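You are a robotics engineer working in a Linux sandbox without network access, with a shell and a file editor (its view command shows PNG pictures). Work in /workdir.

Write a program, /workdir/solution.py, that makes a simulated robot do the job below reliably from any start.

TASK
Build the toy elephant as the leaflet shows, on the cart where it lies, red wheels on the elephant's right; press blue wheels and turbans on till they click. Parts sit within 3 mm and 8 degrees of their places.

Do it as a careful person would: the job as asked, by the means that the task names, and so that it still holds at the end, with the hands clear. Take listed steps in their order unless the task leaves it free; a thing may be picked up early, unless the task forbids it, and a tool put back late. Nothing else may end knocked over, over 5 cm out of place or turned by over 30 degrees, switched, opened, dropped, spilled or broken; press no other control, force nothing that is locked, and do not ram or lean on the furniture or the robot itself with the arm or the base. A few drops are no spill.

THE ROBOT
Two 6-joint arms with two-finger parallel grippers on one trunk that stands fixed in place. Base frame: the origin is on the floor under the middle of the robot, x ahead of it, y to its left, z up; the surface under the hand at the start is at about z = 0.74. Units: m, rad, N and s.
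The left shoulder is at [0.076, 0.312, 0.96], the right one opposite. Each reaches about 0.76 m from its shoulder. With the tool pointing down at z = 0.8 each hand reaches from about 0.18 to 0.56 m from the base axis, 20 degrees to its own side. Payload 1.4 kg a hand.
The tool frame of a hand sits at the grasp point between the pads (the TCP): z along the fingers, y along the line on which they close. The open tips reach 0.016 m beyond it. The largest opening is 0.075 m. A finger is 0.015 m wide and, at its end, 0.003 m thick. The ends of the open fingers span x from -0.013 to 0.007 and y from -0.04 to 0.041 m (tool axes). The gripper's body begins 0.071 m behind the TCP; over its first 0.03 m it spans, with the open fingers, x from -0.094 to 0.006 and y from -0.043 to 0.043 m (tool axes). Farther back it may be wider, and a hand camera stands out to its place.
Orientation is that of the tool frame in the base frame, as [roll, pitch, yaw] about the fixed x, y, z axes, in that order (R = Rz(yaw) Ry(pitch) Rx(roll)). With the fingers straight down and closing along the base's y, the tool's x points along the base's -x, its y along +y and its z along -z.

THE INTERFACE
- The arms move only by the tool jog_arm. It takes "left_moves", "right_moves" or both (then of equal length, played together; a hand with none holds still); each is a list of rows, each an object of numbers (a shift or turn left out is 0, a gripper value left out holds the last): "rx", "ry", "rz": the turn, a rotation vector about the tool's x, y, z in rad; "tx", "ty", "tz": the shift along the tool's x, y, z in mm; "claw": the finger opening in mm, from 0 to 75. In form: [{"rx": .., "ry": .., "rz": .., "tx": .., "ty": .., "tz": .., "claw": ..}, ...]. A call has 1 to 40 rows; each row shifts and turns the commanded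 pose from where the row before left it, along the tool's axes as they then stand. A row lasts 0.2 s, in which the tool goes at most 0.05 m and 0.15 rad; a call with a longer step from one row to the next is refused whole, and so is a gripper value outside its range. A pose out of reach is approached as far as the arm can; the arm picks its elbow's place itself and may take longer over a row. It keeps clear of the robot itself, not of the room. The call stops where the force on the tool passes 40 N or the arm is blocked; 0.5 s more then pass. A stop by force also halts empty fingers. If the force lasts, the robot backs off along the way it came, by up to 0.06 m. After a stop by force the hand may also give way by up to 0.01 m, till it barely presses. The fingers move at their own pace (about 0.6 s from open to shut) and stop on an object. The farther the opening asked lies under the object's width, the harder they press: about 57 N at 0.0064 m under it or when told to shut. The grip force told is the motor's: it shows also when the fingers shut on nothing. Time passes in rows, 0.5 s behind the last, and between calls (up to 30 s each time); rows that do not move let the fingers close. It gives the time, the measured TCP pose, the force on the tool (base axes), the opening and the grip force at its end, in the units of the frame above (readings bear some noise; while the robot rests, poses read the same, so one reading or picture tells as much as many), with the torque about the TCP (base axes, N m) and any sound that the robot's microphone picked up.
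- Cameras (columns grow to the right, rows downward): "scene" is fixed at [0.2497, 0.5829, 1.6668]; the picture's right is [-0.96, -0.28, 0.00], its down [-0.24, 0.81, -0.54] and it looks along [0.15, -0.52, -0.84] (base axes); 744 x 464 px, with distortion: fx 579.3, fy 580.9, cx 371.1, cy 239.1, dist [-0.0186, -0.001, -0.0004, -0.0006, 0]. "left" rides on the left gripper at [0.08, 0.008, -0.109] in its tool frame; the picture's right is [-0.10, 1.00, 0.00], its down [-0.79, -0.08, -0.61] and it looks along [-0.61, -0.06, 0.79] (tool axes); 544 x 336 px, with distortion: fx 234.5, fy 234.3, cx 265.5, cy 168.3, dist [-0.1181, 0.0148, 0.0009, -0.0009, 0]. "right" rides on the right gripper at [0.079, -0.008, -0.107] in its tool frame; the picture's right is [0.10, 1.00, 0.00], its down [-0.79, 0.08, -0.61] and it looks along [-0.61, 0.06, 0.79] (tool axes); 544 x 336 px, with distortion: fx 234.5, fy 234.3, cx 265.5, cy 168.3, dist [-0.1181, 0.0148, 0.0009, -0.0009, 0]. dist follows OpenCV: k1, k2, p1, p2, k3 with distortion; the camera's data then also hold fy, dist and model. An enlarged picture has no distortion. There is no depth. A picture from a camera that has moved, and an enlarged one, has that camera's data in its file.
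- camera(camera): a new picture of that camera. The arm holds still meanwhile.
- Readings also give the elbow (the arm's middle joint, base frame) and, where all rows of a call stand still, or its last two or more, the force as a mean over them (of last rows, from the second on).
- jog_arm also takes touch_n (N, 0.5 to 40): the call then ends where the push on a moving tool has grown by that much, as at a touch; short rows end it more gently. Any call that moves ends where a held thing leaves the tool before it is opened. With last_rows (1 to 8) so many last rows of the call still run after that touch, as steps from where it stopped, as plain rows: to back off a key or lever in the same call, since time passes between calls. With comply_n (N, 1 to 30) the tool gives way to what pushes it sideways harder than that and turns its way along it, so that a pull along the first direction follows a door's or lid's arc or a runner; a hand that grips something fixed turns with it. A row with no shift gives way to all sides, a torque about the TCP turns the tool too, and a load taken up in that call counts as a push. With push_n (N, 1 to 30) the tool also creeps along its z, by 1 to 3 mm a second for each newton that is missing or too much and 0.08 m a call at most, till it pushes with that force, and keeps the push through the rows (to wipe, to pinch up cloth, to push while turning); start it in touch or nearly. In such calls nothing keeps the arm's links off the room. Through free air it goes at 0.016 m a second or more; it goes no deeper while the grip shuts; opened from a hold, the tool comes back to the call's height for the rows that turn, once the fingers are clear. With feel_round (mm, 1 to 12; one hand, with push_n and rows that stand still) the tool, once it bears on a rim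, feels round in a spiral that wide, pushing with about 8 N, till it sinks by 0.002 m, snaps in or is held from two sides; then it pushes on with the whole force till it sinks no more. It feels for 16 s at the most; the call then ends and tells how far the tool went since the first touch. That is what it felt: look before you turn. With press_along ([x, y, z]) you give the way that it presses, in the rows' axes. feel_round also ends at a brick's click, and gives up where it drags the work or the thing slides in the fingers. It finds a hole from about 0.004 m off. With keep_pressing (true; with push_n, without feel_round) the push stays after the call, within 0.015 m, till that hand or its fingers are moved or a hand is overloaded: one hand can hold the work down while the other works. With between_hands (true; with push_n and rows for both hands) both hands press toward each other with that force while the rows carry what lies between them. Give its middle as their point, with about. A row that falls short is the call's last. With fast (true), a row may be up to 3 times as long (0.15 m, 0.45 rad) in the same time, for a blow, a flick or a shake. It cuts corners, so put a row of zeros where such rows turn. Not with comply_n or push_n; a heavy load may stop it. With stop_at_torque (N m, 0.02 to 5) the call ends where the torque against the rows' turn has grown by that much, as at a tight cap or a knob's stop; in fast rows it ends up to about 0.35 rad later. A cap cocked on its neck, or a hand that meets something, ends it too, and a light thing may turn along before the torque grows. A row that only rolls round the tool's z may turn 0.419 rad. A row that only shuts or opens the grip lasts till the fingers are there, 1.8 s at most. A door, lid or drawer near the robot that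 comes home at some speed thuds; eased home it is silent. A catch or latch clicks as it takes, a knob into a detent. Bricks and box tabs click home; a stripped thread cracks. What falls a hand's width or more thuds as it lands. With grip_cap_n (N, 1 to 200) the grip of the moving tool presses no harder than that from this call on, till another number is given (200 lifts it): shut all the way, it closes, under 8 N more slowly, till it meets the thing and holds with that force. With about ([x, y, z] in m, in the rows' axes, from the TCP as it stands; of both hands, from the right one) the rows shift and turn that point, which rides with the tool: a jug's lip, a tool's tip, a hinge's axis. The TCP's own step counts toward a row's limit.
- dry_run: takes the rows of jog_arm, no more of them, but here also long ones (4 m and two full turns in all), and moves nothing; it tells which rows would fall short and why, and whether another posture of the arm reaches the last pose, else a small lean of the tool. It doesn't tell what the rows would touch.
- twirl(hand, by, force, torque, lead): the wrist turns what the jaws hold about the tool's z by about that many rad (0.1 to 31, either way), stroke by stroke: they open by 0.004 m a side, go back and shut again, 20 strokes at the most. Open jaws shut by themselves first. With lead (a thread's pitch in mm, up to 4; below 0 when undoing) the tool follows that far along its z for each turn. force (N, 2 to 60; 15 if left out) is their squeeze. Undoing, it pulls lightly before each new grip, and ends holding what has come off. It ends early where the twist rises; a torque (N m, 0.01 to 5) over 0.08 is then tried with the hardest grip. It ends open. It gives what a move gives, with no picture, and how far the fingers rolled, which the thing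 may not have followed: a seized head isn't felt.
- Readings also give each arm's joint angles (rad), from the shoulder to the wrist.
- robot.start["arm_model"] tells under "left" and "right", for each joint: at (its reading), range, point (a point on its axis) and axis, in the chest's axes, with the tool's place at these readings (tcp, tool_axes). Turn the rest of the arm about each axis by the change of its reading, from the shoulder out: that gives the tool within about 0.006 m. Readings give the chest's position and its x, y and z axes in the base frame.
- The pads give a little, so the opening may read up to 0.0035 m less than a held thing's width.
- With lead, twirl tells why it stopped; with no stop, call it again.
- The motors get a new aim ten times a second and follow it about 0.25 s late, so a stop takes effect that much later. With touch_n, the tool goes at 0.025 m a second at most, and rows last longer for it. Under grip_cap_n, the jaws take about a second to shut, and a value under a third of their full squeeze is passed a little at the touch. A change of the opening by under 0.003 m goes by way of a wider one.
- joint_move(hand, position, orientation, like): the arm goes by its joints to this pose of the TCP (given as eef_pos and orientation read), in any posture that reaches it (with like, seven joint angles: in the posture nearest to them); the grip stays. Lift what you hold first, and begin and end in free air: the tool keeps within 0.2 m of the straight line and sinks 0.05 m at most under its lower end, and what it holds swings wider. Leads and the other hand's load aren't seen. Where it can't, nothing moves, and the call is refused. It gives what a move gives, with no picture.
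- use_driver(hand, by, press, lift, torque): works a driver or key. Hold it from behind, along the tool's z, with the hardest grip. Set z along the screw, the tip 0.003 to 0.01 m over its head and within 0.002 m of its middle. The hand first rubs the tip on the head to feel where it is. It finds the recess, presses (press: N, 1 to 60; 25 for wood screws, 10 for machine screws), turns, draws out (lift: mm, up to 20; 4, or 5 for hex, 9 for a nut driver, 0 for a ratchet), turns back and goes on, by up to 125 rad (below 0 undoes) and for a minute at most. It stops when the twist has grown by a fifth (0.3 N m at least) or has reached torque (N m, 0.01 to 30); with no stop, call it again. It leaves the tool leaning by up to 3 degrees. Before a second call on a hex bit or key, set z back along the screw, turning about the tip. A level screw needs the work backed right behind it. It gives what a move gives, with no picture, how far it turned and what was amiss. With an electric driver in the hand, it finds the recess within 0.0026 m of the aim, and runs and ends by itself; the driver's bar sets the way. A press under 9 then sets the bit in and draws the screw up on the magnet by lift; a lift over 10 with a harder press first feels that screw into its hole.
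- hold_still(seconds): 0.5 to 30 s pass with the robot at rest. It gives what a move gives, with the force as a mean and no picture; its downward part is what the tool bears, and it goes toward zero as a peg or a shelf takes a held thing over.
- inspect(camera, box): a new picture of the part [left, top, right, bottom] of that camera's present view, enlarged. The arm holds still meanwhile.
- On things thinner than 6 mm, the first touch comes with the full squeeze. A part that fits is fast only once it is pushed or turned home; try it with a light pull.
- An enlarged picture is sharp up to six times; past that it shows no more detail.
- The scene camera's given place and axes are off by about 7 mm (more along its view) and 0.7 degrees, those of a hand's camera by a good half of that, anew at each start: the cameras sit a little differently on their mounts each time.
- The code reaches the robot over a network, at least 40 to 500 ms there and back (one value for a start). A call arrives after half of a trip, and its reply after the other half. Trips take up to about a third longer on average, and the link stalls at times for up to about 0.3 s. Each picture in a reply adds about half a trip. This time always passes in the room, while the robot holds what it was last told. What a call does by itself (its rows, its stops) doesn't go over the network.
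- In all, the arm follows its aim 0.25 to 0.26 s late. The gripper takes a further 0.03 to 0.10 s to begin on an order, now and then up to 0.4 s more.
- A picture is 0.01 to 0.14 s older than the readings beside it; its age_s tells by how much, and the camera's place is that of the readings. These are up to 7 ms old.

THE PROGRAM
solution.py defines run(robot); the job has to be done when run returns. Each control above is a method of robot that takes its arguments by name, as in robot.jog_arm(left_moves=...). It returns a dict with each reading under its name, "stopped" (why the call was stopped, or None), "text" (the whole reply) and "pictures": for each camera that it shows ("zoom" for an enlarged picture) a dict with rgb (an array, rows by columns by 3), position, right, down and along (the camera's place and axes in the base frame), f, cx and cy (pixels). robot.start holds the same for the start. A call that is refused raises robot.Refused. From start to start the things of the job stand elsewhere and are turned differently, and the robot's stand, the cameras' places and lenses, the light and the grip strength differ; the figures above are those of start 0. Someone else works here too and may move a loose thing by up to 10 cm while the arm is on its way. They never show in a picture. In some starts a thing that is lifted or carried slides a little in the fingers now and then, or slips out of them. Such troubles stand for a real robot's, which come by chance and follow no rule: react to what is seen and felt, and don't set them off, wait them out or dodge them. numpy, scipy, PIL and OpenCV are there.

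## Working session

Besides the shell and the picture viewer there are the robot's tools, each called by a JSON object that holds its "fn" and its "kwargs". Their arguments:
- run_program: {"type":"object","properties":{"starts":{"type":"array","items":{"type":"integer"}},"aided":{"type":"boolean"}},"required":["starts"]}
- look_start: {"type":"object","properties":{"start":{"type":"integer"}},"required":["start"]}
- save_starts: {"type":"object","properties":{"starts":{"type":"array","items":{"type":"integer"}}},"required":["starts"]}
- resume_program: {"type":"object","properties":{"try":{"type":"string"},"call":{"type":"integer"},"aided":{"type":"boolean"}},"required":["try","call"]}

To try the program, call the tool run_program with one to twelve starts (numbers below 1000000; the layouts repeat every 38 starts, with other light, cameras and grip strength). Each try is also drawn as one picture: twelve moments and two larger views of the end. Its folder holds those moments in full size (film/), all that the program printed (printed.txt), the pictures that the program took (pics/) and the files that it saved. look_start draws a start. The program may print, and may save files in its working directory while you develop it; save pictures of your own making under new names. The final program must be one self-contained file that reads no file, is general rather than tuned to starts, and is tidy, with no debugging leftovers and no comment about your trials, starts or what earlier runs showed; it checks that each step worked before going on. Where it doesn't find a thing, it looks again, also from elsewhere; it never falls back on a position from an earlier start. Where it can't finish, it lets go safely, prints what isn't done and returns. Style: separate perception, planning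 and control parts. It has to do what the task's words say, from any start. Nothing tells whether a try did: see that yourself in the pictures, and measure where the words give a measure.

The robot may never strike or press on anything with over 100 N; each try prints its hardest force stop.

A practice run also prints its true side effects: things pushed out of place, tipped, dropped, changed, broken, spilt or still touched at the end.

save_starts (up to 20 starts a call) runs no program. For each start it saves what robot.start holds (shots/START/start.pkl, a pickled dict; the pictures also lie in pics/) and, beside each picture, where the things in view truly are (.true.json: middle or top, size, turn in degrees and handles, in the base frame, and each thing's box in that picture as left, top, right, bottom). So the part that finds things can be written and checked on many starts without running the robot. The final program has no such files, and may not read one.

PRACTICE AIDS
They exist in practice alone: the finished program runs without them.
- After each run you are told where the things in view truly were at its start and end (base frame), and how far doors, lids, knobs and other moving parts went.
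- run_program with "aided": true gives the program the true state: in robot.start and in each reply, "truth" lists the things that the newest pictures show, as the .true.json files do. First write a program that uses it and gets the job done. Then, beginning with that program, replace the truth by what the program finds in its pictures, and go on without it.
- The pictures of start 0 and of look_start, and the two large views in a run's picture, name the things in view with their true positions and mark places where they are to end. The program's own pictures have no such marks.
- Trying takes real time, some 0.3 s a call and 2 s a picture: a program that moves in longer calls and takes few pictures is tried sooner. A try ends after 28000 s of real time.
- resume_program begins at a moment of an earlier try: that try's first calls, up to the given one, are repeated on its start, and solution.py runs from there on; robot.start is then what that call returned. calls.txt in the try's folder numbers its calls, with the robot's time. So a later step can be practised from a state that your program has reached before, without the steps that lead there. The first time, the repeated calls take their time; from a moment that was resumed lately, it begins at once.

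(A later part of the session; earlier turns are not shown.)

```bash
cd /workdir && tail -c +29001 src/g_plan.py && cat src/f_world.py
```

```text
 / 80 + np.abs(aims[:, 2]) / 50
        for azimuth, raised in product(np.arange(0, 360, 20) * DEG, (0, 15, -15)):
            out = rz(azimuth) @ ry(-(elevation + raised) * DEG) @ X
            eye = pose(point + distance * out)
            if Stage(None, eye, screens).depths(-out[None])[0] < distance - bulk:
                continue
            cost = abs(raised) / 30 + 3 * (out @ across) ** 2 - (4 * np.sqrt(part.unhidden(eye, frames)) if part else 0)
            for farther in (0, 60, 140):
                tools.extend(pose(point + (distance + farther) * out, tool_axes(-out, Z + 0.01 * X)) @ turns)
                costs.extend(cost + farther / 150 + squints)
        tools = np.reshape(tools, (-1, 4, 4))
        costs = np.array(costs) + 0.3 * strain(hand, tools)
        return tools[np.argsort(costs)[:np.isfinite(costs).sum()]]

    def viewpoint(self, hand, point, elevation, distance, across=(0, 0, 0), skip=0, bulk=18, part=None):
        """A tool pose from which the hand's camera sees a point, if possible at right angles to `across`.

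        It keeps clear of the other hand's work, and passes over the `skip` best directions.
        What lies within `bulk` of the point doesn't count as hiding it, but as much as possible of `part` should show.
        """
        other, clutter, passed = self.world.other(hand), Clutter(self.world, [hand.held]), []
        rival = [piece for T in (other.pose, *(other.engaged.tools() if other.engaged else ()))
                 for piece in other.body(T, other.opening, laden=True)]
        tools, rival_points = self.outlooks(hand, point, elevation, distance, across, bulk, part), body_points(rival)
        for body, room in (([(TRUNK, pose())], 25), (rival, 55)):
            for extreme in HAND_EXTREMES:
                tools = tools[body_gaps(body, tools[:, :3] @ np.r_[extreme, 1], room) >= room]
        for T in tools[:600]:
            sight, body = unit(point - apply(T, hand.camera.T[:3, 3])), hand.body(T, hand.opening)
            if any(sight @ earlier > 0.85 for earlier in passed):
                continue
            if clutter.gap(body, 25) >= 25 and body_gaps(body, rival_points, 55).min() >= 55:
                if len(passed) == skip:
                    return T
                passed.append(sight)
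        return None

    def route(self, hand, goal, opening):
        """A route from where a hand is, clear of everything, to a tool pose and an opening; or None."""
        other = self.world.other(hand)
        clutter = Clutter(self.world, [hand.held], Stance(0, other, None, other.pose, other.opening))
        leaving, waiting = self.escape(hand, hand.pose, hand.opening, clutter), self.escape(hand, goal, opening, clutter)
        ends = shifted(hand.pose, leaving), shifted(goal, waiting)
        passages = [Passage(hand, width, clutter, ends, room) for room in (20, 9, 5) for width in {opening, hand.opening}]
        for passage in sorted(passages, key=lambda passage: -min(4, *passage.end_rooms)):
            corners = passage.corners(self.rest_pose(hand)) if passage.end_rooms[1] > -1 else None
            if corners:
                return Route(leaving, paced(hand, corners, partial(passage.clearance, reach=AMPLE)), passage.opening, -waiting)
        return None

    @staticmethod
    def escape(hand, T, opening, clutter):
        """The straight shift that best gains room from a tight pose, without losing any on the way."""
        def room(shift):
            return clutter.gap(hand.body(shifted(T, shift), opening, laden=True), 2 * TIGHT)

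        first, margin = room(0 * Z), min(hand.margin(T) - 0.005, JOINT_MARGIN)
        best, best_shift = first, 0 * Z
        for way in (-T[:3, 2], *ESCAPES) if first < TIGHT else ():
            most, toll = first, 0
            for shift in np.outer(np.arange(6, 140, 6), way):
                here = room(shift)
                most, toll = max(most, here), toll + 0.6 + 0.1 * max(TIGHT - here, 0)
                if here < most - 1 or hand.margin(shifted(T, shift)) < margin or 4 * TIGHT - toll <= best:
                    break
                merit = here + 2 * TIGHT * (here > TIGHT) - toll
                if merit > best:
                    best, best_shift = merit, shift
        return best_shift

    def room_below(self, hand):
        clutter = Clutter(self.world, [hand.held])
        return next(drop for drop in range(0, 1000, 3)
                    if clutter.gap(hand.body(shifted(hand.pose, -drop * Z), hand.opening, laden=True), 4) < 3)

    def nears_other(self, hand, tools, opening, least):
        other = self.world.other(hand)
        rival = body_points(other.body(other.pose, other.opening, laden=True))
        return any(body_gaps(hand.body(T, opening, laden=True), rival, least).min() < least for T in tools)

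    @cache
    def rest_pose(self, hand):
        """High and out to the side, so far that the arm hides little of the work from the scene camera."""
        eye, rated = self.world.scene.pose, []
        rays = unit(np.array(list(product(np.arange(230, 660, 60), np.arange(-350, 500, 50), [TABLE + 20]))) - eye[:3, 3])
        for azimuth in (55, 70, 85, 100, 110):
            outward = rz(SIDE[hand.name] * azimuth * DEG) @ X
            T = pose(hand.kinematics.base + 230 * outward + 40 * Z, tool_axes(0.3 * outward - Z, -outward))
            rated.append((np.mean(Stage(None, eye, hand.body(T, 75)).cast(rays)[0] >= 0) + azimuth / 2000, T))
        return min(rated, key=lambda item: item[0])[1]


# ======================================================================
# Perception: the hands, the cameras and the parts, and how to find them
# ======================================================================

FAINT, SEEN, SURE = 0.3, 0.48, 0.66
ON_TABLE = variances((1, 1, 0.05), (0.1, 0.1, 3))
SLIGHTLY, GUESSED, DISPLACED = variances(0.15, 0.2), variances(0.5, 1), variances(3, 5)


def camera_pose(data):
    u, _, v = np.linalg.svd(np.column_stack([data["right"], data["down"], data["along"]]))
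    return pose(1000 * np.array(data["position"]), u @ v)


def tool_reading(reply, hand):
    return pose(1000 * np.array(reply[hand + "_eef_pos"]),
                Rotation.from_euler("xyz", reply[hand + "_orientation"]).as_matrix())


class Body(list):
    """(shape, pose) pairs; `misread` takes them to where the robot's own readings put them."""

    def __init__(self, pieces, misread=pose()):
        super().__init__(pieces)
        self.misread = misread


class Camera(Frame):
    def __init__(self, robot, name, belief, T, covariance, parent=None):
        super().__init__(belief, T, covariance, parent)
        self.robot, self.name = robot, name
        self.first = Picture(robot.start["pictures"][name], self)

    def shoot(self):
        return Picture(self.robot.camera(camera=self.name)["pictures"][self.name], self)

    def box(self, point, radius):
        """The part of the view that holds this ball, or None if it lies outside."""
        seen, size = apply(inv(self.pose), point), self.first.size
        middle = self.first.project(seen)
        if seen[2] < 30 or not self.first.contains(middle):
            return None
        half = np.clip(radius * self.first.focal[0] / seen[2] / size[1], 1 / 12, 1 / 2) * size
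        middle = np.clip(middle, half, size - half)
        return [int(round(v)) for v in (*(middle - half), *(middle + half))]

    def zoom(self, point, radius):
        box = self.box(point, radius)
        return box and Picture(self.robot.inspect(camera=self.name, box=box)["pictures"]["zoom"], self)


class Hand(Frame):
    """The true tool frame of an arm, with all that rides on it; `engaged` is its stance while it is close to the work."""

    def __init__(self, robot, name, belief):
        self.name, self.kinematics = name, Kinematics(name)
        self.linkage = Linkage(belief, self.kinematics)
        super().__init__(belief, pose((0.4, 0, -1)), variances(0.4, 0.1), self.linkage, hand_shape(SIDE[name]))
        mount = inv(tool_reading(robot.start, name)) @ camera_pose(robot.start["pictures"][name])
        self.camera = Camera(robot, name, belief, mount, variances(3.2, 0.25), self)
        self.fingers = [Fixed(pose(), self, shape) for shape in FINGERS.values()]
        self.links = [Fixed(pose(), None, shape) for shape in LINKS]
        self.opening, self.held, self.engaged = 75.0, None, None

    def read(self, q, sense, opening):
        self.linkage.read(q, sense)
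        self.opening = opening
        for finger, side in zip(self.fingers, FINGERS):
            finger.T = pose(side * opening / 2 * Y)
        for link, T in zip(self.links, self.link_poses(q)):
            link.T = T

    def joints(self, T):
        """About what the joints read when the tool is truly at this pose, or at each of these."""
        errors = self.linkage.errors
        return self.kinematics.inverse(inv(self.linkage.base(errors)) @ T @ inv(self.T)) - errors[:6]

    def exact_joints(self, T):
        q, linkage = self.joints(T), self.linkage
        return q + linkage.errors[:6] - linkage.bend(linkage.errors, self.kinematics.gravity(q)) - linkage.slack

    def tool_at(self, q):
        errors = self.linkage.errors
        return self.linkage.base(errors) @ self.kinematics.forward(q + errors[:6]) @ self.T

    def margin(self, T):
        return self.kinematics.margin(self.joints(T))

    def link_poses(self, q):
        errors = self.linkage.errors
        base, (_, points, axes) = self.linkage.base(errors), self.kinematics.chain(q + errors[:6])
        return [base @ pose(a, tool_axes(b - a, axes[1])) for a, b in zip(points[1:4], points[2:5])]

    def body(self, T, opening, laden=False):
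        """The fingers, the hand, the arm's links and, if `laden`, the held part, with the tool at T."""
        q = self.joints(T)
        fingers = [(shape, T @ pose(side * opening / 2 * Y)) for side, shape in FINGERS.items()]
        load = [(self.held.kind.hulls, T @ self.held.T)] if laden and self.held else []
        return Body([*fingers, (self.shape, T), *zip(LINKS, self.link_poses(q)), *load], self.kinematics.forward(q) @ inv(T))


class Holder(Fixed):
    def __init__(self, bench, shape):
        super().__init__(pose(), bench, shape)
        self.points = surface_points(shape, 4)


class Part(Frame):
    """It is `known` while its pose is; once fitted it has a `site`, and is `approved` when found to sit well there."""

    def __init__(self, belief, kind, parent, T=None, covariance=ON_TABLE):
        super().__init__(belief, pose() if T is None else T, covariance, parent, kind.shape)
        self.kind, self.points, self.known = kind, kind.points, T is not None
        self.site, self.approved = None, False

    @property
    def centre(self):
        return apply(self.pose, self.kind.centre)

    @property
    def doubt(self):
        return max(self.spread(self.kind.centre + end * self.kind.radius * Z) for end in (-0.7, 0.7))

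    def unhidden(self, eye, frames):
        """The share of it that is seen from the pose `eye`, among these frames."""
        rays = unit(apply(self.pose, self.points[::len(self.points) // 40]) - eye[:3, 3])
        stage = Stage(None, eye, [(frame.shape, frame.pose) for frame in frames])
        return float(np.mean(stage.cast(rays)[0] == frames.index(self)))


class World:
    """All that is believed about the room. The frame `bench` carries the holders and whatever lies on the table."""

    def __init__(self, robot):
        belief = self.belief = Belief()
        self.hands = {name: Hand(robot, name, belief) for name in HANDS}
        self.scene = Camera(robot, "scene", belief, camera_pose(robot.start["pictures"]["scene"]), variances(7, 0.6))
        self.cameras = [self.scene, *(hand.camera for hand in self.hands.values())]
        self.bench = Frame(belief, pose(), variances(0, 0))
        self.holders = [Holder(self.bench, shape) for shape in holder_shapes()]
        self.cart = Part(belief, CART, self.bench, pose(), variances((0.5, 0.5, 0.05), (0.05, 0.05, 0.4)))
        self.parts = [Part(belief, kind, self.bench, T, variances((0.5, 0.5, 0.2), 0.7)) for kind, T in RACKED]
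        self.parts += [Part(belief, kind, self.bench) for kind in LOOSE_KINDS]
        self.leaflet = Frame(belief, pose((220, -10, 0)), variances((25, 60, 1), (0, 0.3, 5)), self.bench, [LEAFLET])
        self.screens = [self.leaflet, Fixed(pose(), None, TRUNK)]

    def things(self):
        roots = [part for part in (self.cart, *self.parts) if part.known and part.site is None]
        return [*self.holders, *(kin for part in roots for kin in self.family(part))]

    def missing(self):
        return [part for part in self.parts if not part.known]

    def spares(self):
        return [part for part in self.parts if part.known and part.parent is self.bench]

    def present(self):
        arms = [frame for hand in self.hands.values() for frame in (hand, *hand.fingers, *hand.links)]
        return [*self.things(), *self.screens, *arms]

    def other(self, hand):
        return next(other for other in self.hands.values() if other is not hand)

    def part_at(self, site):
        """The part that fills a site; the cart is the base of all, and what has clicked goes with its base."""
        if site is None:
            return self.cart
        base = self.part_at(site.base)
        return next((part for part in self.parts if part.parent is base and (part.site is site or site.clicks)), None)

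    def count_fitted(self, part, site):
        """Counts a part as fitted. One that has clicked is home beyond doubt, though its base may have given way."""
        base = self.part_at(site.base)
        part.hand_to(base, variances(*site.play))
        part.site, part.approved = site, site.clicks
        if site.clicks:
            part.T = part.kind.nearest(site.T, part.T)
            base.loosen(variances(*site.base.play))

    def unfit(self, part):
        """Counts a part as a spare one again."""
        part.hand_to(self.bench, 4 * SLIGHTLY)
        part.site, part.approved = None, False

    def lose(self, part):
        """Counts a part as missing, and with it all that merely stood on it."""
        for child in self.parts:
            if child.parent is part and not child.site.clicks:
                self.lose(child)
        self.unfit(part)
        part.known = False

    def lies_loose(self, thing):
        """Is this a spare part that doesn't sit in a rack?"""
        return thing in self.parts and thing.parent is self.bench and all(
            apart(kind.nearest(T, thing.T), thing.T) > 12 for kind, T in RACKED if kind is thing.kind)

    def free_racks(self, kind):
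        return [T for racked, T in RACKED if racked is kind and all(
            norm(gap(part.pose, self.bench.pose @ T)[:3]) > 30
            for part in self.parts if part.known and part.parent is self.bench)]

    def goal(self, site):
        """Where the part of a site belongs, as the toy stands now."""
        base = self.part_at(site.base)
        return (self.goal(site.base) if base is None else base.pose) @ site.T

    def stage(self, picture):
        stage = Stage(picture, picture.mount.pose, [(frame.shape, frame.pose) for frame in self.present()])
        if picture.gain is None:
            stage.expose()
        return stage

    def in_sight(self, camera, part):
        """The share of a part that a camera should see."""
        return 0.0 if camera.box(part.centre, 1) is None else part.unhidden(camera.pose, self.present())

    def family(self, part):
        """A part with all that has been fitted to it."""
        return [part, *(kin for child in self.parts if child.parent is part for kin in self.family(child))]

    def fit(self, pictures, sought=()):
        """Fits all known things; the sought ones may be well off, and are searched for in the first picture."""
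        things = self.things()
        steady = [thing for thing in things if thing not in sought and not isinstance(thing.parent, Hand)]
        searches = [(picture, steady) for picture in pictures] + [(pictures[0], sought)]
        return self.belief.fit(pictures, self.present(), things, searches)

    def observe(self, pictures):
        fit = self.fit(pictures)
        if any(o.support > SEEN and len(o.points) > 25 for _, o, _ in fit.views):
            self.belief.adopt(fit)
        return fit

    def trial(self, part, pictures, stray, guess=None):
        """A fit that allows the part this much more covariance, around a guessed pose if one is given."""
        prior, T = self.belief.P.copy(), part.T
        part.loosen(stray)
        part.T = T if guess is None else guess
        fit = self.fit(pictures, self.family(part))
        fit.x[part.slots] = gap(nudged(part.T, fit.x[part.slots]), T)
        self.belief.P, part.T = prior, T
        return fit

    def follow(self, part, pictures, strays, guesses=(), least=SEEN):
        """Refits a part, allowing it the least of these covariances that explains the pictures; is it there?

        Other guesses of its pose are tried first, and each picture that dissents gets its turn to lead the search.
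        """
        if not pictures:
            return False
        family = self.family(part)

        def better(fit, rival):
            """A rival gains nothing by merely hiding edges that are faint."""
            shown = min(1, rival.extent(*family) / max(fit.extent(*family), 1))
            return rival if rival.accord(*family) * np.sqrt(shown) > fit.accord(*family) + 0.02 else fit

        trials = [self.trial(part, pictures, GUESSED, T) for T in guesses if apart(T, part.T) > 2.5]
        best = reduce(better, trials + [self.trial(part, pictures, stray) for stray in strays])
        for outline in best.outlines(part):
            if outline.picture is not pictures[0] and outline.support < SEEN and len(outline.points) > 12:
                reordered = sorted(pictures, key=lambda picture: picture is not outline.picture)
                best = better(best, self.trial(part, reordered, strays[-1]))
        if self.lies_loose(part):
            best = self.best_roll(part, pictures, best)
        if best.best_support(part) < least or best.refutes(part):
            return False
        self.belief.adopt(best)
        return True

    def best_roll(self, part, pictures, best):
        """The best fit of a part that might lie on another face; the usual one has the benefit of the doubt."""
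        found = nudged(part.T, best.x[part.slots])
        for T in (found @ roll for roll in part.kind.rolls):
            rival = self.trial(part, pictures, ON_TABLE, T)
            more, lead = np.subtract(rival.tally(part), best.tally(part))
            if more > 0 and lead > (-0.1 if T[2, 2] > 0.9 else 0.13):
                best = rival
        return best

    def find_bench(self, picture):
        """Searches a picture for the cart and the racks around it."""
        spots, rated = np.array(list(product(np.arange(-50, 50, 8), repeat=2))), []
        for middle in product(np.arange(300, 601, 100), np.arange(-200, 301, 100)):
            self.bench.put(pose((*middle, TABLE)), variances(0, 0), None)
            picture.gain = None
            outlines = self.stage(picture).outlines(range(len(self.things()))).values()
            steps = np.c_[spots, np.zeros((len(spots), 4))]
            scores = sum((o.rate(steps, o.T[:3, 3], 2 + 3 * o.scale, 30) for o in outlines), np.zeros(len(steps)))
            rated.append((scores.max(), *(middle + spots[scores.argmax()])))
        for _, x, y in sorted(rated, reverse=True)[:3]:
            self.bench.put(pose((x, y, TABLE)), variances((12, 12, 1), (0.1, 0.1, 2)), None)
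            picture.gain = None
            fit = self.fit([picture])
            if fit.support(*self.things()) > SEEN and fit.count(*self.things()) > 150:
                self.belief.adopt(fit)
                return True
        return False

    def align(self, frames, picture):
        """Searches a picture for frames that move as one, and refits them alone; were they found?"""
        fit = self.belief.fit([picture], self.present(), frames, [(picture, frames)])
        if fit.support(*frames) > SEEN:
            self.belief.adopt(fit)
        return fit.support(*frames) > SEEN

    def patches(self, picture, kind):
        """Patches of a kind's paint that no known thing explains: (place on the bench, rays), likeliest first."""
        stage, eye = self.stage(picture), picture.mount.pose[:3, 3]
        tint = np.max([picture.tinted(paint) for paint in kind.paints], 0)
        rows, columns = np.nonzero(tint)
        rays = picture.sight(np.c_[columns, rows])
        height = apply(self.bench.pose @ kind.rests[0][0], kind.centre)[2]
        distances = (height - eye[2]) / np.minimum(rays[:, 2], -0.01)
        spots = apply(inv(self.bench.pose), eye + rays * distances[:, None])[:, :2]
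        free = ((WORK_AREA[0] < spots) & (spots < WORK_AREA[1])).all(1)
        free[free] = stage.cast(rays[free])[0] < 0
        mask = np.zeros(tint.shape, np.uint8)
        mask[rows[free], columns[free]] = 1
        mask &= cv2.blur(mask.astype(np.float32), (3, 3)) > 0.5
        labels = (cv2.connectedComponents(cv2.dilate(mask, np.ones((5, 5))))[1] * mask)[rows, columns]
        found = []
        for label in np.flatnonzero(np.bincount(labels, minlength=1)[1:] >= 8) + 1:
            i = np.flatnonzero(labels == label)
            size = norm(distances[i]) / picture.focal[0] / kind.radius
            if 0.2 < size < 3.5:
                thin, long = np.linalg.eigvalsh(np.cov(rows[i], columns[i])) + 0.1
                merit = 3 * tint[rows[i], columns[i]].mean() - abs(np.log(size)) - 0.3 * np.log(long / thin)
                found.append((merit, spots[i].mean(0), rays[i[::len(i) // 60 + 1]]))
        return [(spot, rays) for _, spot, rays in sorted(found, key=lambda item: -item[0])]

    def guesses(self, part, picture, spot, rest, period):
        """Poses on the bench near a spot in which the part would best fit a picture, with their scores."""
        self.stage(picture)
        kind, bench, rated = part.kind, self.bench.pose, []
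        near = [(thing.shape, thing.pose) for thing in self.present()]
        stray = variances((3 + 0.2 * kind.radius) * (X + Y), 10 * (period > 1) * Z)
        for yaw in np.arange(0, period - 0.01, 22.5 * DEG):
            T = bench @ pose((*spot, 0), rz(yaw)) @ rest
            outline = Stage(picture, picture.mount.pose, [(part.shape, T), *near]).outlines([0], 80).get(0)
            if outline is not None and len(outline.points) > 25:
                pivot = apply(T, kind.centre)
                step, score = best_nudge([outline], pivot, stray, 120)
                rated.append((score, inv(bench) @ shifted(turn(step[3:], pivot) @ T, step[:3])))
        return sorted(rated, key=lambda item: -item[0])

    def find(self, part, picture, rests, most=4):
        """Looks for a part in a wide picture, and takes the likeness that enlarged ones bear out best."""
        likenesses = []
        for spot, rays in self.patches(picture, part.kind)[:most]:
            likenesses += self.likenesses(part, picture, spot, rays, rests)
            if any(merit > SURE for merit, _, _ in likenesses):
                break
        if likenesses:
            _, fit, T = max(likenesses, key=lambda item: item[0])
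            part.put(T, 4 * ON_TABLE, self.bench)
            part.known = True
            self.belief.adopt(fit)
        return part.known

    def likenesses(self, part, picture, spot, rays, rests):
        """(merit, fit, pose) for each pose in which a missing part would explain a patch."""
        kind, found = part.kind, []
        close = picture.mount.zoom(apply(self.bench.pose @ pose((*spot, 0)) @ rests[0][0], kind.centre), kind.radius + 20)
        rated = [self.guesses(part, close, spot, *rest) for rest in rests if close]
        for score, T in (guess for guesses in rated for guess in guesses[:3 if len(rests) == 1 else 2]):
            part.put(T, 4 * ON_TABLE, self.bench)
            part.known = True
            if score > 0.2 and np.mean(self.stage(picture).cast(rays)[0] >= 0) > 0.55:
                fit = self.fit([close])
                foreign = any(zone.distance(apply(T, kind.centre[None]))[0] < 10 for zone in NEIGHBOURS)
                if fit.best_support(part) > (SURE if foreign else SEEN):
                    found.append((fit.best_support(part) - 0.08 * (kind.rest_like(T) is not kind.rests[0]), fit, T))
            part.known = False
        return found

    def unexplained(self, picture, kind):
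        """Which pixels show a kind's paint where another colour of the table or the kit is due."""
        stage, hues = self.stage(picture), picture.toned(0.7)[..., :3]
        mask = np.any([picture.tinted(paint) for paint in kind.paints], 0)
        owners, due = stage.cast(picture.sight(np.argwhere(mask)[:, ::-1]))
        usual, *sought = (np.linalg.norm(hues[mask] - tone(np.minimum(colour * picture.gain, 255))[..., :3], axis=1)
                          for colour in (due, *0.8 * COLOURS[kind.paints]))
        mask[mask] = (owners < len(self.things())) & (np.min(sought, 0) + 0.2 < usual)
        return mask

    def sightings(self, kind, point):
        """Yields the spots in the air round a point where two cameras or more see a kind's paint unexplained."""
        grid = point + np.moveaxis(np.mgrid[-180:181:6, -150:151:6, 3:230:6], 0, -1).reshape(61, -1, 3)
        votes = []
        for picture in [camera.shoot() for camera in self.cameras]:
            eye = picture.mount.pose
            blur = 0.4 * kind.radius * picture.focal[0] / norm(point - eye[:3, 3])
            density = cv2.GaussianBlur(self.unexplained(picture, kind).astype(np.float32), (0, 0), blur)
            pixels = picture.project(apply(inv(eye), grid))
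            votes.append(lookup(density, pixels) * picture.contains(pixels))
        least, second, most = np.sort(votes, 0)
        merit = np.sqrt(second * most) * (1 + least)
        while merit.max() > 0.12:
            spot = grid[merit == merit.max()][0]
            merit[np.linalg.norm(grid - spot, axis=2) < kind.radius + 10] = 0
            yield spot

    def find_anyhow(self, part, spot):
        """Looks from all sides for a missing part that lies near a spot in any attitude; is it there?"""
        kind, rated = part.kind, []
        pictures = [picture for camera in self.cameras if (picture := camera.zoom(spot, 1.3 * kind.radius + 20))]
        near, stray = [(thing.shape, thing.pose) for thing in self.present()], variances(2 + 0.15 * kind.radius, 11)
        for picture in pictures:
            self.stage(picture)
        for R in kind.attitudes():
            T = pose(spot - R @ kind.points.mean(0), R)
            outlines = [outline for picture in pictures for outline in
                        Stage(picture, picture.mount.pose, [(part.shape, T), *near]).outlines([0], 50).values()]
            if len(outlines) > 1:
                step, score = best_nudge(outlines, spot, stray, 120)
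                rated.append((score, inv(self.bench.pose) @ shifted(turn(step[3:], spot) @ T, step[:3])))
        fits = []
        part.known = True
        for _, T in sorted(rated, key=lambda item: -item[0])[:8]:
            part.put(T, DISPLACED, self.bench)
            fits.append((self.fit(pictures, [part]), T))
        fit, T = max(fits, key=lambda item: item[0].accord(part), default=(None, None))
        part.known = fit is not None and fit.support(part) > SEEN and fit.count(part) > 60
        if part.known:
            part.T = T
            self.belief.adopt(fit)
        return part.known
```

```bash
cd /workdir && cat dev/tr.sh; dev/tr.sh 040_start275 780 815 200; echo ------; dev/tr.sh 040_start281 858 890 200
```

```text
#!/bin/bash
# tr.sh RUN from to [width]
awk -v a=$2 -v b=$3 '/^\[/{n=substr($1,2)+0; if(n>=a&&n<=b)print}' /workdir/runs/$1/trace.txt | sed -E "s/ +/ /g; s/\[ /[/g" | cut -c1-${4:-200}
[782] follow -> guard True r0.54x15 l0.71x36 l0.83x12 / r0.63x13 l0.69x37 l0.84x13 err sd[0.17, 0.25, 0.21] inhand[-1. 0.2 28.6][0.013, 0.003, -1.0] w16.4
[782] insert <right c2.6 z[0.01, -0.01, -1.0] x[0.9 -0.5 0. ] at[271.3 76.3 811.9] o50> front guard
[783] view -> left True [-40. 231.4 152.1]
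[784] follow -> guard True l0.69x39 / l0.66x37 err sd[0.19, 0.31, 0.24] inhand[-1. 0.2 28.6][0.013, 0.002, -1.0] w16.4
[785] settle -> None 19.2 d=18.8 lat[0.3 -0.2 -0. ] F[0.3 1.3 0. ]
[786] settle -> None 14.2 d=14.0 lat[-0.1 -0.1 -0. ] F[-0.7 -0.5 0.2]
[788] follow -> guard False l0.48x37 r0.52x7 / l0.42x37 r0.45x8 err sd[0.55, 0.58, 0.38] inhand[-1. 0.2 28.6][0.013, 0.002, -1.0] w16.4
[789] view -> left True [-43.1 240. 142.4]
[792] follow -> guard False l0.53x37 r0.50x11 l0.50x12 / l0.55x37 r0.45x11 l0.58x13 err sd[0.56, 0.58, 0.38] inhand[-1. 0.2 28.6][0.013, 0.002, -1.0] w16.4
[793] view -> left True [99.8 174.3 199.1]
[796] follow -> guard False r0.50x9 l0.16x33 l0.20x10 / r0.54x10 l0.15x29 l0.21x10 / l0.11x30 r0.50x9 l0.12x10 err sd[0.56, 0.58, 0.38] inhand[-1. 0.2 28.6][0.013, 0.002, -1.0] w16.4
[798] follow -> guard False r0.51x9 l0.17x33 / l0.17x33 r0.51x9 err sd[0.56, 0.58, 0.38] inhand[-1. 0.2 28.6][0.013, 0.002, -1.0] w16.4
[798] ## Setback at the front guard: the guard isn't seen in the hand
[800] put_back right
[801] follow -> guard False r0.60x18 / r0.58x19 / r0.55x24 err sd[0.59, 0.61, 0.4] inhand[-1. 0.2 28.6][0.013, 0.002, -1.0] w16.4
[802] view -> left True [-43.1 241. 141.9]
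[805] follow -> guard True r0.62x18 l0.66x37 l0.85x13 / r0.65x17 l0.67x37 l0.85x13 / r0.36x36 l0.08x69 l0.12x26 err sd[0.21, 0.32, 0.24] inhand[-1.1 0.3 28.8][0.013, 0.002, -1.0] w16.4
[805] bring <guard 0.0 to [269.5 -14.9 739.8]>
[805] route -> right [-29.7 0. 29.7] [-0. -0. -0.]
[811] follow -> guard True r0.89x63 l0.83x80 s0.92x43 / r0.87x63 l0.82x81 s0.92x42 err sd[0.14, 0.17, 0.21] inhand[-0.9 0.1 28.7][0.012, -0.001, -1.0] w16.4
[811] set_down <right c0.0 z[-0.01, 0.01, -1.0] x[-0.7 0.7 0. ] at[268.7 -14.6 768.6] o36> .
------
[861] follow -> guard True l0.69x90 r0.72x91 s0.76x85 / l0.69x86 r0.69x92 s0.74x90 err sd[0.18, 0.21, 0.16]
[861] inspect -> rear guard 0.23 [-0.5 -0.4 0.1] [0.3 0.1 -0. ]
[861] ADVANCE front guard t=1612 real=2660 cpu=225
[862] next_carry front guard None .
[862] next_carry -> <guard 2.2 to front guard>
[862] take guard <left c0.5 z[0.33, 0.1, -0.94] x[0.9 0.2 0.3] at[384.5 -123. 770.4] o36>
[868] follow -> guard True l0.88x33 s0.87x114 l0.65x21 / l0.92x30 s0.86x117 l0.66x23 / l0.92x33 s0.84x115 l0.66x22 err sd[0.13, 0.17, 0.06]
[875] follow -> guard True l0.91x28 s0.83x53 / l0.92x31 s0.83x52 err sd[0.15, 0.21, 0.07]
[879] follow -> guard True l0.87x24 s0.90x57 / l0.86x24 s0.84x62 err sd[0.21, 0.36, 0.27] inhand[-5.7 -0.1 27.5][0.34, -0.001, -0.941] w16.5
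[879] bring <guard 2.2 to front guard>
[879] ## Setback at the front guard: the guard sits badly in the hand
[880] put_back left
[882] follow -> guard True l0.86x26 s0.91x57 / l0.92x24 s0.87x62 / l0.92x23 s0.88x61 err sd[0.22, 0.37, 0.28] inhand[-5.3 -0.2 27.1][0.339, -0.001, -0.941] w16.5
[882] bring <guard 0.1 to [292.1 -54.3 740.2]>
[882] route -> left [0. 0. 0.] [-18. -0. -0.]
[887] follow -> guard True l0.87x26 s0.90x73 / l0.89x26 s0.89x73 err sd[0.22, 0.47, 0.36] inhand[-5.3 -0.2 27.2][0.339, -0.001, -0.941] w16.5
[887] set_down <left c0.1 z[0.24, 0.24, -0.94] x[0.7 0.7 0.3] at[289.2 -57.4 767.5] o36> .
```

```bash
cd /workdir && grep -H "##" runs/*/trace.txt | grep -E "left the tool|slipped|shifted|sits badly" | sed -E 's#runs/##; s#/trace.txt##' | cut -c1-190 | head -70; ls runs | wc -l
```

```text
025_start2:[757] ## Setback at the front guard: the guard sits badly in the hand
026_start43:[684] ## Setback at the parasol: stopped in row 14 (right hand): the held thing left the tool; the commanded pose is now the measured one
026_start47:[153] ## Setback at the front blue wheel: stopped in row 22 (left hand): the held thing left the tool; the commanded pose is now the measured one
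029_start14:[286] ## Setback at the elephant: stopped in row 12 (left hand): the held thing left the tool; the commanded pose is now the measured one
029_start14:[361] ## Setback at the ears: stopped in row 6 (right hand): the held thing left the tool; the commanded pose is now the measured one
029_start14:[391] ## Setback at the ears: stopped in row 9 (right hand): the held thing left the tool; the commanded pose is now the measured one
029_start40:[85] ## Setback at the rear axle: stopped in row 9 (left hand): the held thing left the tool; the commanded pose is now the measured one
029_start89:[94] ## Setback at the rear axle: stopped in row 10 (left hand): the held thing left the tool; the commanded pose is now the measured one
029_start89:[233] ## Setback at the rear blue wheel: the wheel sits badly in the hand
029_start89:[291] ## Setback at the rear blue wheel: the parasol has slipped
030_start116:[100] ## Setback at the rear axle: stopped in row 9 (left hand): the held thing left the tool; the commanded pose is now the measured one
031_start154:[318] ## Setback at the elephant: the elephant has slipped
031_start154:[456] ## Setback at the ears: stopped in row 3 (left hand): the held thing left the tool; the commanded pose is now the measured one
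031_start154:[491] ## Setback at the ears: stopped in row 2 (left hand): the held thing left the tool; the commanded pose is now the measured one
031_start154:[520] ## Setback at the ears: stopped in row 4 (left hand): the held thing left the tool; the commanded pose is now the measured one
031_start154:[524] ## Stopped, since stopped in row 4 (left hand): the held thing left the tool; the commanded pose is now the measured one. Not done: ears, saddle, seat, rear rider, front r
031_start156:[459] ## Setback at the ears: stopped in row 4 (right hand): the held thing left the tool; the commanded pose is now the measured one
031_start159:[476] ## Setback at the ears: stopped in row 2 (right hand): the held thing left the tool; the commanded pose is now the measured one
031_start159:[506] ## Setback at the ears: stopped in row 4 (right hand): the held thing left the tool; the commanded pose is now the measured one
031_start159:[549] ## Setback at the ears: stopped in row 5 (right hand): the held thing left the tool; the commanded pose is now the measured one
031_start159:[588] ## Setback at the ears: stopped in row 3 (right hand): the held thing left the tool; the commanded pose is now the measured one
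031_start159:[593] ## Stopped, since stopped in row 3 (right hand): the held thing left the tool; the commanded pose is now the measured one. Not done: ears, saddle, seat, rear rider, front 
031_start161:[1149] ## Setback at the rear turban: the rear turban has shifted in the hand
031_start163:[565] ## Setback at the ears: stopped in row 2 (right hand): the held thing left the tool; the commanded pose is now the measured one
031_start166:[151] ## Setback at the rear axle: stopped in row 1 (left hand): the held thing left the tool; the commanded pose is now the measured one
031_start166:[601] ## Setback at the rear blue wheel: the wheel sits badly in the hand
031_start166:[620] ## Stopped, since the wheel sits badly in the hand. Not done: rear blue wheel, elephant, ears, saddle, seat, rear rider, front rider, rear turban, front turban, parasol, r
031_start168:[248] ## Setback at the rear blue wheel: stopped in row 36 (left hand): the held thing left the tool; the commanded pose is now the measured one
031_start168:[387] ## Setback at the elephant: stopped in row 8 (left hand): the held thing left the tool; the commanded pose is now the measured one
031_start168:[497] ## Setback at the ears: stopped in row 10 (right hand): the held thing left the tool; the commanded pose is now the measured one
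031_start169:[516] ## Setback at the rear blue wheel: the wheel sits badly in the hand
031_start171:[459] ## Setback at the ears: stopped in row 2 (left hand): the held thing left the tool; the commanded pose is now the measured one
031_start171:[576] ## Setback at the ears: the ears has slipped
031_start171:[619] ## Setback at the ears: the ears has slipped
031_start171:[624] ## Stopped, since the ears has slipped. Not done: ears, saddle, seat, rear rider, front rider, rear turban, front turban, parasol, rear guard, front guard.
032_start194:[281] ## Setback at the rear blue wheel: the rear blue wheel has shifted in the hand
037_start201:[842] ## Setback at the front guard: the guard sits badly in the hand
037_start202:[723] ## Setback at the front guard: stopped in row 37 (right hand): the held thing left the tool; the commanded pose is now the measured one
037_start233:[424] ## Setback at the saddle: stopped in row 9 (left hand): the held thing left the tool; the commanded pose is now the measured one
038_start193:[621] ## setback the parasol sits badly in the hand
038_start195:[528] ## setback the parasol sits badly in the hand
038_start195:[621] ## setback the parasol sits badly in the hand
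038_start200:[615] ## setback the parasol sits badly in the hand
038_start200:[814] ## setback the parasol sits badly in the hand
038_start233:[167] ## setback stopped in row 10 (left hand): the held thing left the tool; the commanded pose is now the measured one
039_start242:[347] ## Setback at the ears: stopped in row 1 (right hand): the held thing left the tool; the commanded pose is now the measured one
039_start245:[261] ## Setback at the rear blue wheel: the wheel sits badly in the hand
040_start271:[793] ## Setback at the parasol: the parasol sits badly in the hand
040_start281:[879] ## Setback at the front guard: the guard sits badly in the hand
120
```

```bash
cd /workdir && cat src/c_shapes.py | sed -n 1,256p | cut -c1-220
```

```text
# ======================================================================
# The kit: shapes of the parts and of the holders screwed to the table
# ======================================================================

def holder_shapes():
    """The cradle and the three racks, measured from the middle of the cradle's foot."""
    cradle = [block(0, 0, 134.1, 59.4, 0, 39, "brown")]
    for side in (-1, 1):
        cradle += [block(0, 34.2 * side, 59.6, 11.5, 0, 48.4, "brown"),
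                   block(0, 49.8 * side, 59.6, 20, 0, 5.3, "brown")]
    axle_rack = [block(-75, 200.1, 139.8, 111.8, 0, 11.5, "brown",
                       [oblong(x, 238, 42.6, 15.1) for x in (-115, -35)])]
    for x in (-115, -35):
        fork = [(-11.9, 12), (11.9, 12), (11.9, 29.8), (5.8, 29.8), (5.8, 22), (-5.8, 22), (-5.8, 29.8), (-11.9, 29.8)]
        axle_rack.append(cutout([np.add(fork, (x, 0))], 178.1, 188, "brown"))
    wheel_rack = [block(-75.1, -150, 139.8, 39.8, 0, 11.5, "brown",
                        [oblong(x, -150, 42.6, 15.1) for x in (-115, -35)])]
    ear_rack = [block(100.1, -215.2, 35.8, 149.8, 0, 15.4, "brown",
                      [oblong(100, -187, 8.4, 80), circle(100, -270.4, 5.1)])]
    return cradle, axle_rack, wheel_rack, ear_rack


def cart_shape():
    pockets = [oblong(33.2 * end, 0, 27.8, 29.7) for end in (-1, 1)]
    holes = [circle(113.1 * end, 0, 10.2) for end in (-1, 1)]
    shape = [block(0, 0, 256, 59.8, *layer) for layer in
             ((39, 43.1, "pine"), (43.1, 47.4, "pine", holes), (47.4, 53.1, "pine", holes + pockets))]
    for x in (-80.1, 80.1):
        shape.append(cutout([oblong(x, 30.2, 25.5, 22), circle(x, 27.8, 6.6, 16)], -29.9, 29.9, "pine"))
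        shape.append(cutout([circle(x, 27.8, 6.8, 16)], -28.8, 28.8, "pine"))
        shape.append(cutout([circle(x, 27.8, 5.7, 16)], -28.9, 28.9, "black"))
    return shape


def wheel_shape(paint, hub):
    face = [(11.9, 6.5, "yellow"), (16, 6.5, paint), (22.1, 6.5), (23.7, 4.9)]
    back = [(23.7, 4.9), (22.1, 6.5), (16, 6.5, "yellow"), (11.9, 6.5, paint), (hub, 6.5), (hub, -6.5)]
    return Lathe([(hub, -6.5, paint)] + [(r, -z, *rest) for r, z, *rest in face] + back)


def axle_shape():
    return [wheel_shape("red", 5.2),
            Lathe([(0, -6.5, "beech"), (5.2, -6.5), (5.2, 68.7), (3.5, 70.7), (3.5, 81), (2.6, 82.5), (0, 82.5)])]


def figure_shape(paint, peg):
    body = [(0, 0, paint), (8, 0), (8.8, 1), (8.8, 14.6, "yellow"), (8.8, 17.8, paint), (8.8, 20.8),
            (7.4, 25.5), (5.1, 28.5)]
    head = [(7.9 * np.cos(a), 35.7 + 7.9 * np.sin(a), "beech") for a in np.arange(-54, 91, 18) * DEG]
    if peg:
        head = head[:-2] + [(3.2, 43.3), (3.2, 46.5), (2.3, 47.4), (0, 47.4)]
    return [Lathe(body + head)]


def turban_shape():
    return [Lathe([(0, 5, "orange"), (3.2, 5), (3.2, 0), (8.6, 0), (10.4, 2.5), (10.4, 4.8, "white"),
                   (10.4, 7.4, "orange"), (10.4, 10.4), (8, 13.5), (4, 15.6), (0, 16)])]


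def parasol_shape():
    return [Lathe([(0, 0, "beech"), (3, 0), (4, 1), (4, 70)]),
            Lathe([(0, 70, "yellow"), (27.9, 70), (27.9, 74.1, "orange"), (19.8, 82.1), (17, 83.5),
                   (7, 88), (7, 100), (4.5, 102.7), (0, 102.7)])]


def elephant_shape():
    """Its origin lies on the ground between the feet; the trunk points along +x."""
    side = [(-45.7, 0), (-20.4, 0), (-20.4, 24), (-17.1, 29.5), (-12, 31.4), (12, 31.4), (17.1, 29.5), (20.4, 24), (20.4, 0),
            (45.7, 0), (45.7, 43), (49, 45.9), (64, 47.9), (70, 52.7), (72.5, 50), (72.2, 30), (74.6, 24),
            (81, 18.5), (87, 18), (94.2, 24), (95.5, 28), (90.5, 29.2), (86.5, 27.2), (84.3, 31),
            (84, 38), (93.3, 77), (91, 83), (84.4, 94), (81, 98.9), (74, 101.5), (54.1, 101.5),
            (54.1, 77.3), (46.1, 77.3), (46.1, 101.5), (38.3, 99.6), (32.4, 87.4), (-37, 87.4), (-42.5, 85.5),
            (-49.9, 74), (-53.7, 67), (-45.7, 34)]
    peg = np.vstack([np.c_[oblong(-4, 0, width, width), np.full(4, z)]
                     for width, z in ((9.1, 87), (9.1, 100.4), (6.8, 101.9))])
    tusk = [(62.3, 62.1), (66.2, 54.6), (80, 51.7), (89.8, 57.5), (77.9, 57.6)]
    return [cutout([side], -13.9, 13.9, "grey"), Hull(peg, "beech"), cutout([tusk], -14.1, 14.1, "white"),
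            cutout([circle(74.1, 81.8, 4.3, 12)], -14.1, 14.1, "white"),
            cutout([circle(74.1, 81.8, 2.1, 12)], -14.2, 14.2, "black")]


def ears_shape():
    half = [(14.9, 26.4), (14.9, 8.8), (21, 0), (31, 0), (38.5, 7), (42.3, 17), (45, 30), (46, 40),
            (42.9, 47.5), (36, 51.6), (29, 54.1), (21, 51.9), (10, 49.2), (4, 49.5)]
    return [cutout([half + [(-x, z) for x, z in half[::-1]]], -3.4, 3.4, "pink")]


def saddle_shape():
    half = [(14.7, 34.4), (14.7, 0), (19.5, 0), (19.5, 34.4)]
    walls = [Prism([np.multiply(half, (side, 1))], -26.9, 26.9, "red", pose(R=np.column_stack([Y, Z, X])))
             for side in (-1, 1)]
    petal = [(5.9, -22.5), (9.5, -12.5), (12.4, -5), (13.5, 0), (12.4, 5), (9.5, 12.5)]
    flower = [(r * np.sin((a + b) * DEG), 17 + r * np.cos((a + b) * DEG)) for a in range(0, 360, 45) for r, b in petal]
    prints = [cutout([outline], 16 * side, y * side, paint) for side in (-1, 1)
              for outline, y, paint in ((flower, 19.55, "yellow"), (circle(0, 17, 2.8, 12), 19.6, "green"))]
    return [block(0, 0, 53.8, 39, 34.4, 39.2, "red", [oblong(0, 0, 9.8, 9.8)]), *walls, *prints]


def seat_shape():
    holes = [circle(-22.5, 0, 9.4), circle(22.5, 0, 9.4), circle(0, 0, 4.3, 16)]
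    return [block(0, 0, 69.6, 33.7, 0, 8, "yellow", [oblong(0, 0, 10.4, 10.4)]),
            block(0, 0, 69.6, 33.7, 8, 9.7, "yellow"), block(0, 0, 69.6, 33.7, 9.7, 21.4, "yellow", holes)]


def finger_shape(side):
    """One finger in the tool's axes, its pad on the plane y = 0: the tip, the root and the slide."""
    tip = [(5, 0, 16), (5.8, 1.9, 16), (-6.3, 0, 16), (-6.3, 1.9, 16), (6.5, 0, 14), (6.4, 2.5, 14)]
    neck = [(6, 0.7, -10), (6.5, 6.4, -10), (-28.5, 0.5, -10), (-29, 6.5, -10)]
    root = [(6.5, 3.6, -50), (7.4, 21.7, -50), (-69, 3.8, -50), (-69, 23.6, -50)]
    slide = box_corners((-94, 2, -67), (5, 23, -50))
    return [Hull(np.multiply(points, (1, side, 1)), padding=padding)
            for points, padding in ((tip + neck, 0), (neck + root, 0), (slide, 3))]


def hand_shape(side):
    """The palm, the motors behind it and the camera on its rod, in the tool's axes."""
    camera = apply(pose((80, 8 * side, -109), ry(-37.5 * DEG)), box_corners((-16, -16, -27), (16, 16, -1)))
    return [*PALM, rod((-44, 0, -90), (-44, 0, -198), 33), Hull(camera, padding=4), rod((-30, 0, -110), (88, 8 * side, -122), 9)]


PALM = [Hull(box_corners((-94, -43, -92), (6, 43, -64)), padding=3)]
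HAND_EXTREMES = np.array([(5.5, 0, 16), (-6.3, 0, 16), (105, 0, -118), (93, 0, -100),
                          *product((-94, 5), (-25, 25), [-50]), *product((-94, 5), (-43, 43), [-64]), (-44, 0, -200)])
SIGHT = [rod((80, 0, -109), (8, 0, -6), 4)]
FINGERS = {side: finger_shape(side) for side in (-1, 1)}
LINKS = [[rod(60 * Z, 294 * Z, 41, "white")],
         [rod(-30 * Z, 282 * Z, 41, "white"), Hull(box_corners((-54, -30, -30), (54, 68, 110)), padding=4)],
         [rod(-30 * Z, 104 * Z, 41), rod((0, 0, 68), (0, 102, 68), 38)]]
TRUNK = [Hull(box_corners((-90, -450, 790), (168, 450, 858))), rod((-40, 0, 850), (-40, 0, 1600), 55),
         *(rod((60, 300 * side, 850), (60, 300 * side, 1005), 88) for side in (-1, 1))]
LEAFLET = Hull(box_corners((0, -210, 0), (2, 210, 297)) @ ry(30 * DEG).T + 11 * Z, "paper")
LEAFLET_STAND = Hull(np.vstack([LEAFLET.corners, box_corners((-6, -210, 0), (190, 210, 1))]), padding=4)
NEIGHBOURS = [Hull(box_corners(*box)) for box in (
    ((-115, -470, 0), (-55, -408, 22)), ((-190, -800, 0), (300, -445, 66)), ((-190, 445, 0), (300, 800, 50)))]
NEIGHBOURS += [Hull(LEAFLET_STAND.corners + (195, 700 * side, 0)) for side in (-1, 1)]
WORK_AREA = np.array([(-240, -440), (340, 430)])
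SPARE_AREA = np.array([(-212, -400), (252, 402)])


class Kind:
    """What is known of one sort of part.

    turns: how many turns about its z leave it looking the same (ROUND for a turned part).
    rests: the directions that point down when it lies on the table, the usual one first.
    pinches: (point, closing axis, width, cost) for each way that the fingers may close on it.
    weight: in N, where it is enough to bend an arm.
    rolls: the angles about its x axis that leave its outline the same, but not its faces.
    """

    def __init__(self, name, shape, paints, turns, rests, pinches, weight=0.0, rolls=()):
        self.name, self.shape, self.pinches, self.weight = name, shape, pinches, weight
        self.paints = [PAINT[paint] for paint in paints.split()]
        self.round = turns == ROUND
        self.symmetries = np.array([pose(R=rz(2 * np.pi * i / turns)) for i in range(turns)])
        self.points = surface_points(shape, 3)
        self.hulls = [Hull(solid.corners) for solid in shape]
        self.centre = (self.points.min(0) + self.points.max(0)) / 2
        if self.round:
            self.centre[:2] = 0
        self.radius = np.linalg.norm(self.points - self.centre, axis=1).max()
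        self.rests = [self.resting(unit(down)) for down in rests]
        self.rolls = [turn(angle * DEG * X, self.centre) for angle in rolls]

    def nearest(self, T, other):
        """Of the poses that look the same as T, the one nearest to another."""
        R = T[:3, :3].T @ other[:3, :3]
        angle, period = np.arctan2(R[1, 0] - R[0, 1], R[0, 0] + R[1, 1]), 2 * np.pi / len(self.symmetries)
        return T @ pose(R=rz(angle if self.round else period * np.round(angle / period)))

    def attitudes(self):
        """Orientations some 35 degrees apart that cover all the ways it can look."""
        kept = np.eye(3)[None]
        for R in Rotation.random(3000, random_state=0).as_matrix():
            if np.einsum("aij,bij->ab", R @ self.symmetries[:, :3, :3], kept).max() < 1 + 2 * np.cos(33 * DEG):
                kept = np.vstack([kept, [R]])
        return kept

    def rest_like(self, T):
        """The way of resting that is nearest to this pose."""
        return max(self.rests, key=lambda rest: ((T @ self.symmetries)[:, 2, :3] @ rest[0][2, :3]).max())

    def resting(self, down):
        """Its pose on the table with its centre over the origin, and the angle after which that pose repeats."""
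        R = np.eye(3) if down[2] < -0.999 else pointing(-down).T
        period = 2 * np.pi / (len(self.symmetries) if abs(down[2]) > 0.999 else 1)
        return pose(np.r_[-(R @ self.centre)[:2], -(self.points @ R[2]).min()], R), period


ROUND = 24
FIGURE_PINCHES = [(18 * Z, X, 17.6, 0), (9 * Z, X, 17.6, 0.3)]
CART = Kind("cart", cart_shape(), "pine", 2, [], [])
AXLE = Kind("axle", axle_shape(), "red", ROUND, [(0.966, 0, 0.26), -Z],
            [(16 * X, Z, 13, 0), (-3 * Z, X, 47.4, 2.5), *((z * Z, X, 10.4, 1) for z in (25, 40, 62))])
WHEEL = Kind("wheel", [wheel_shape("blue", 3.8)], "blue", ROUND, [-Z, X],
             [(z * Z, X, 47.4, cost) for z, cost in ((0, 0), (2.5, 0.1), (4.9, 0.3))])
ELEPHANT = Kind("elephant", elephant_shape(), "grey", 1, [-Z, Y, -Y],
                [((15, 0, 68), Y, 27.8, 0), ((-20, 0, 68), Y, 27.8, 1), ((65, 0, 78), Y, 27.8, 1),
                 ((-4, 0, 95), X, 9.1, 2), ((33, 0, 10), X, 25.3, 2)], weight=1.5)
EARS = Kind("ears", ears_shape(), "pink", 2, [Y],
            [((0, 0, 40), Y, 6.8, 0), ((28, 0, 40), Y, 6.8, 0), ((36, 0, 34), Y, 6.8, 0.2),
             *(pinch for y in (-2, 2) for pinch in (((29.4, y, 15), X, 29, 1), ((28, y, 27), Z, 54, 1)))])
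SADDLE = Kind("saddle", saddle_shape(), "red", 2, [-Z, Z, Y, X],
              [(30 * Z, Y, 39, 0), (36 * Z, X, 53.8, 0.8), (12 * Z, Y, 39, 1), ((0, 17, 20), X, 53.8, 1)],
              rolls=(90, 180, 270))
SEAT = Kind("seat", seat_shape(), "yellow", 2, [-Z, Z, Y, X],
            [(13 * Z, Y, 33.7, 0), ((20, 0, 13), Y, 33.7, 0.8), (11 * Z, Z, 21.4, 1), (13 * Z, X, 69.6, 2)],
            rolls=[180])
RIDER = Kind("rider", figure_shape("blue", True), "blue", ROUND, [-Z, X], FIGURE_PINCHES)
GUARD = Kind("guard", figure_shape("green", False), "green", ROUND, [-Z, X], FIGURE_PINCHES)
TURBAN = Kind("turban", turban_shape(), "orange", ROUND, [-Z, X, Z], [(7 * Z, X, 20.8, 0), (8.5 * Z, X, 20.8, 0.4)])
PARASOL = Kind("parasol", parasol_shape(), "orange yellow", ROUND, [(0.777, 0, 0.629), (0.945, 0, -0.327)],
               [(26 * Z, X, 8, 0), (48 * Z, X, 8, 0), (72 * Z, X, 55.8, 0.5), (95 * Z, X, 14, 0.3)])
LOOSE_KINDS = (PARASOL, ELEPHANT, SADDLE, SEAT, RIDER, RIDER, GUARD, GUARD, TURBAN, TURBAN)

ACROSS = rx(np.pi / 2)
RACKED = [(AXLE, pose((x, 238, 27.6), ACROSS)) for x in (-115, -35)]
RACKED += [(WHEEL, pose((x, -150, 27.6), ACROSS)) for x in (-115, -35)]
RACKED += [(EARS, pose((100, -187, 4), rz(np.pi / 2)))]
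EARS_ON_DECK = [pose((x, y, 53.1), rz(yaw * DEG)) for x, y, yaw in ((97, 21, 0), (97, -21, 0), (94, 0, 45), (88, 0, 90), (94, 0, 135))]


class Site:
    """A place in the toy: a part of this kind belongs at the pose T on the part at the site `base`.

    It goes in along `way`, by `depth` from where its point `lead` could first touch (both in its own axes).
    `play` is how far (mm, degrees) it can shift there, and `clicks` says that it has to be pressed home.
    It is let go `short` of its place where a finger would be caught.
    """

    def __init__(self, name, kind, base, T, depth, play, way=-Z, lead=0, clicks=False, short=0):
        self.name, self.kind, self.base, self.T, self.short = name, kind, base, T, short
        self.depth, self.play, self.way, self.lead, self.clicks = depth, play, way, lead * Z, clicks


def leaflet_steps():
    """The sites in the leaflet's order. The elephant faces the robot, which puts the red wheels on its right."""
    ends = (("front", -1), ("rear", 1))
    axles = [Site(f"{end} axle", AXLE, None, pose((80.1 * s, 37, 27.6), ACROSS), 75.5, ((0.6, 1, 0.6), 0.5), Z, 82.5,
                  short=13) for end, s in ends]
    wheels = [Site(f"{end} blue wheel", WHEEL, axle, pose(76.3 * Z), 12.7, (0.3, 1), lead=-6.5, clicks=True)
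              for (end, _), axle in zip(ends, axles)]
    elephant = Site("elephant", ELEPHANT, None, pose(47.9 * Z, rz(np.pi)), 5.7, (0.7, 0.6))
    ears = Site("ears", EARS, elephant, pose((50.1, 0, 52.1), rz(np.pi / 2)), 49.5, (0.6, 1.5), lead=26.4)
    saddle = Site("saddle", SADDLE, elephant, pose((-4, 0, 54.4)), 34.5, (0.4, 1), lead=15)
    seat = Site("seat", SEAT, elephant, pose((-4, 0, 94.2)), 8.5, (0.4, 2))
    riders = [Site(f"{end} rider", RIDER, seat, pose((-22.5 * s, 0, 9.9)), 12, (0.4, 0.7)) for end, s in ends[::-1]]
    turbans = [Site(f"{end} turban", TURBAN, rider, pose(42 * Z), 6, (0.3, 2), clicks=True)
               for (end, _), rider in zip(ends[::-1], riders)]
    parasol = Site("parasol", PARASOL, seat, pose(9.9 * Z), 12, (0.3, 2))
    guards = [Site(f"{end} guard", GUARD, None, pose((113.1 * s, 0, 43.2)), 10.2, (0.6, 0.7)) for end, s in ends[::-1]]
    return [*axles, *wheels, elephant, ears, saddle, seat, *riders, *turbans, parasol, *guards]


SITES = leaflet_steps()
```

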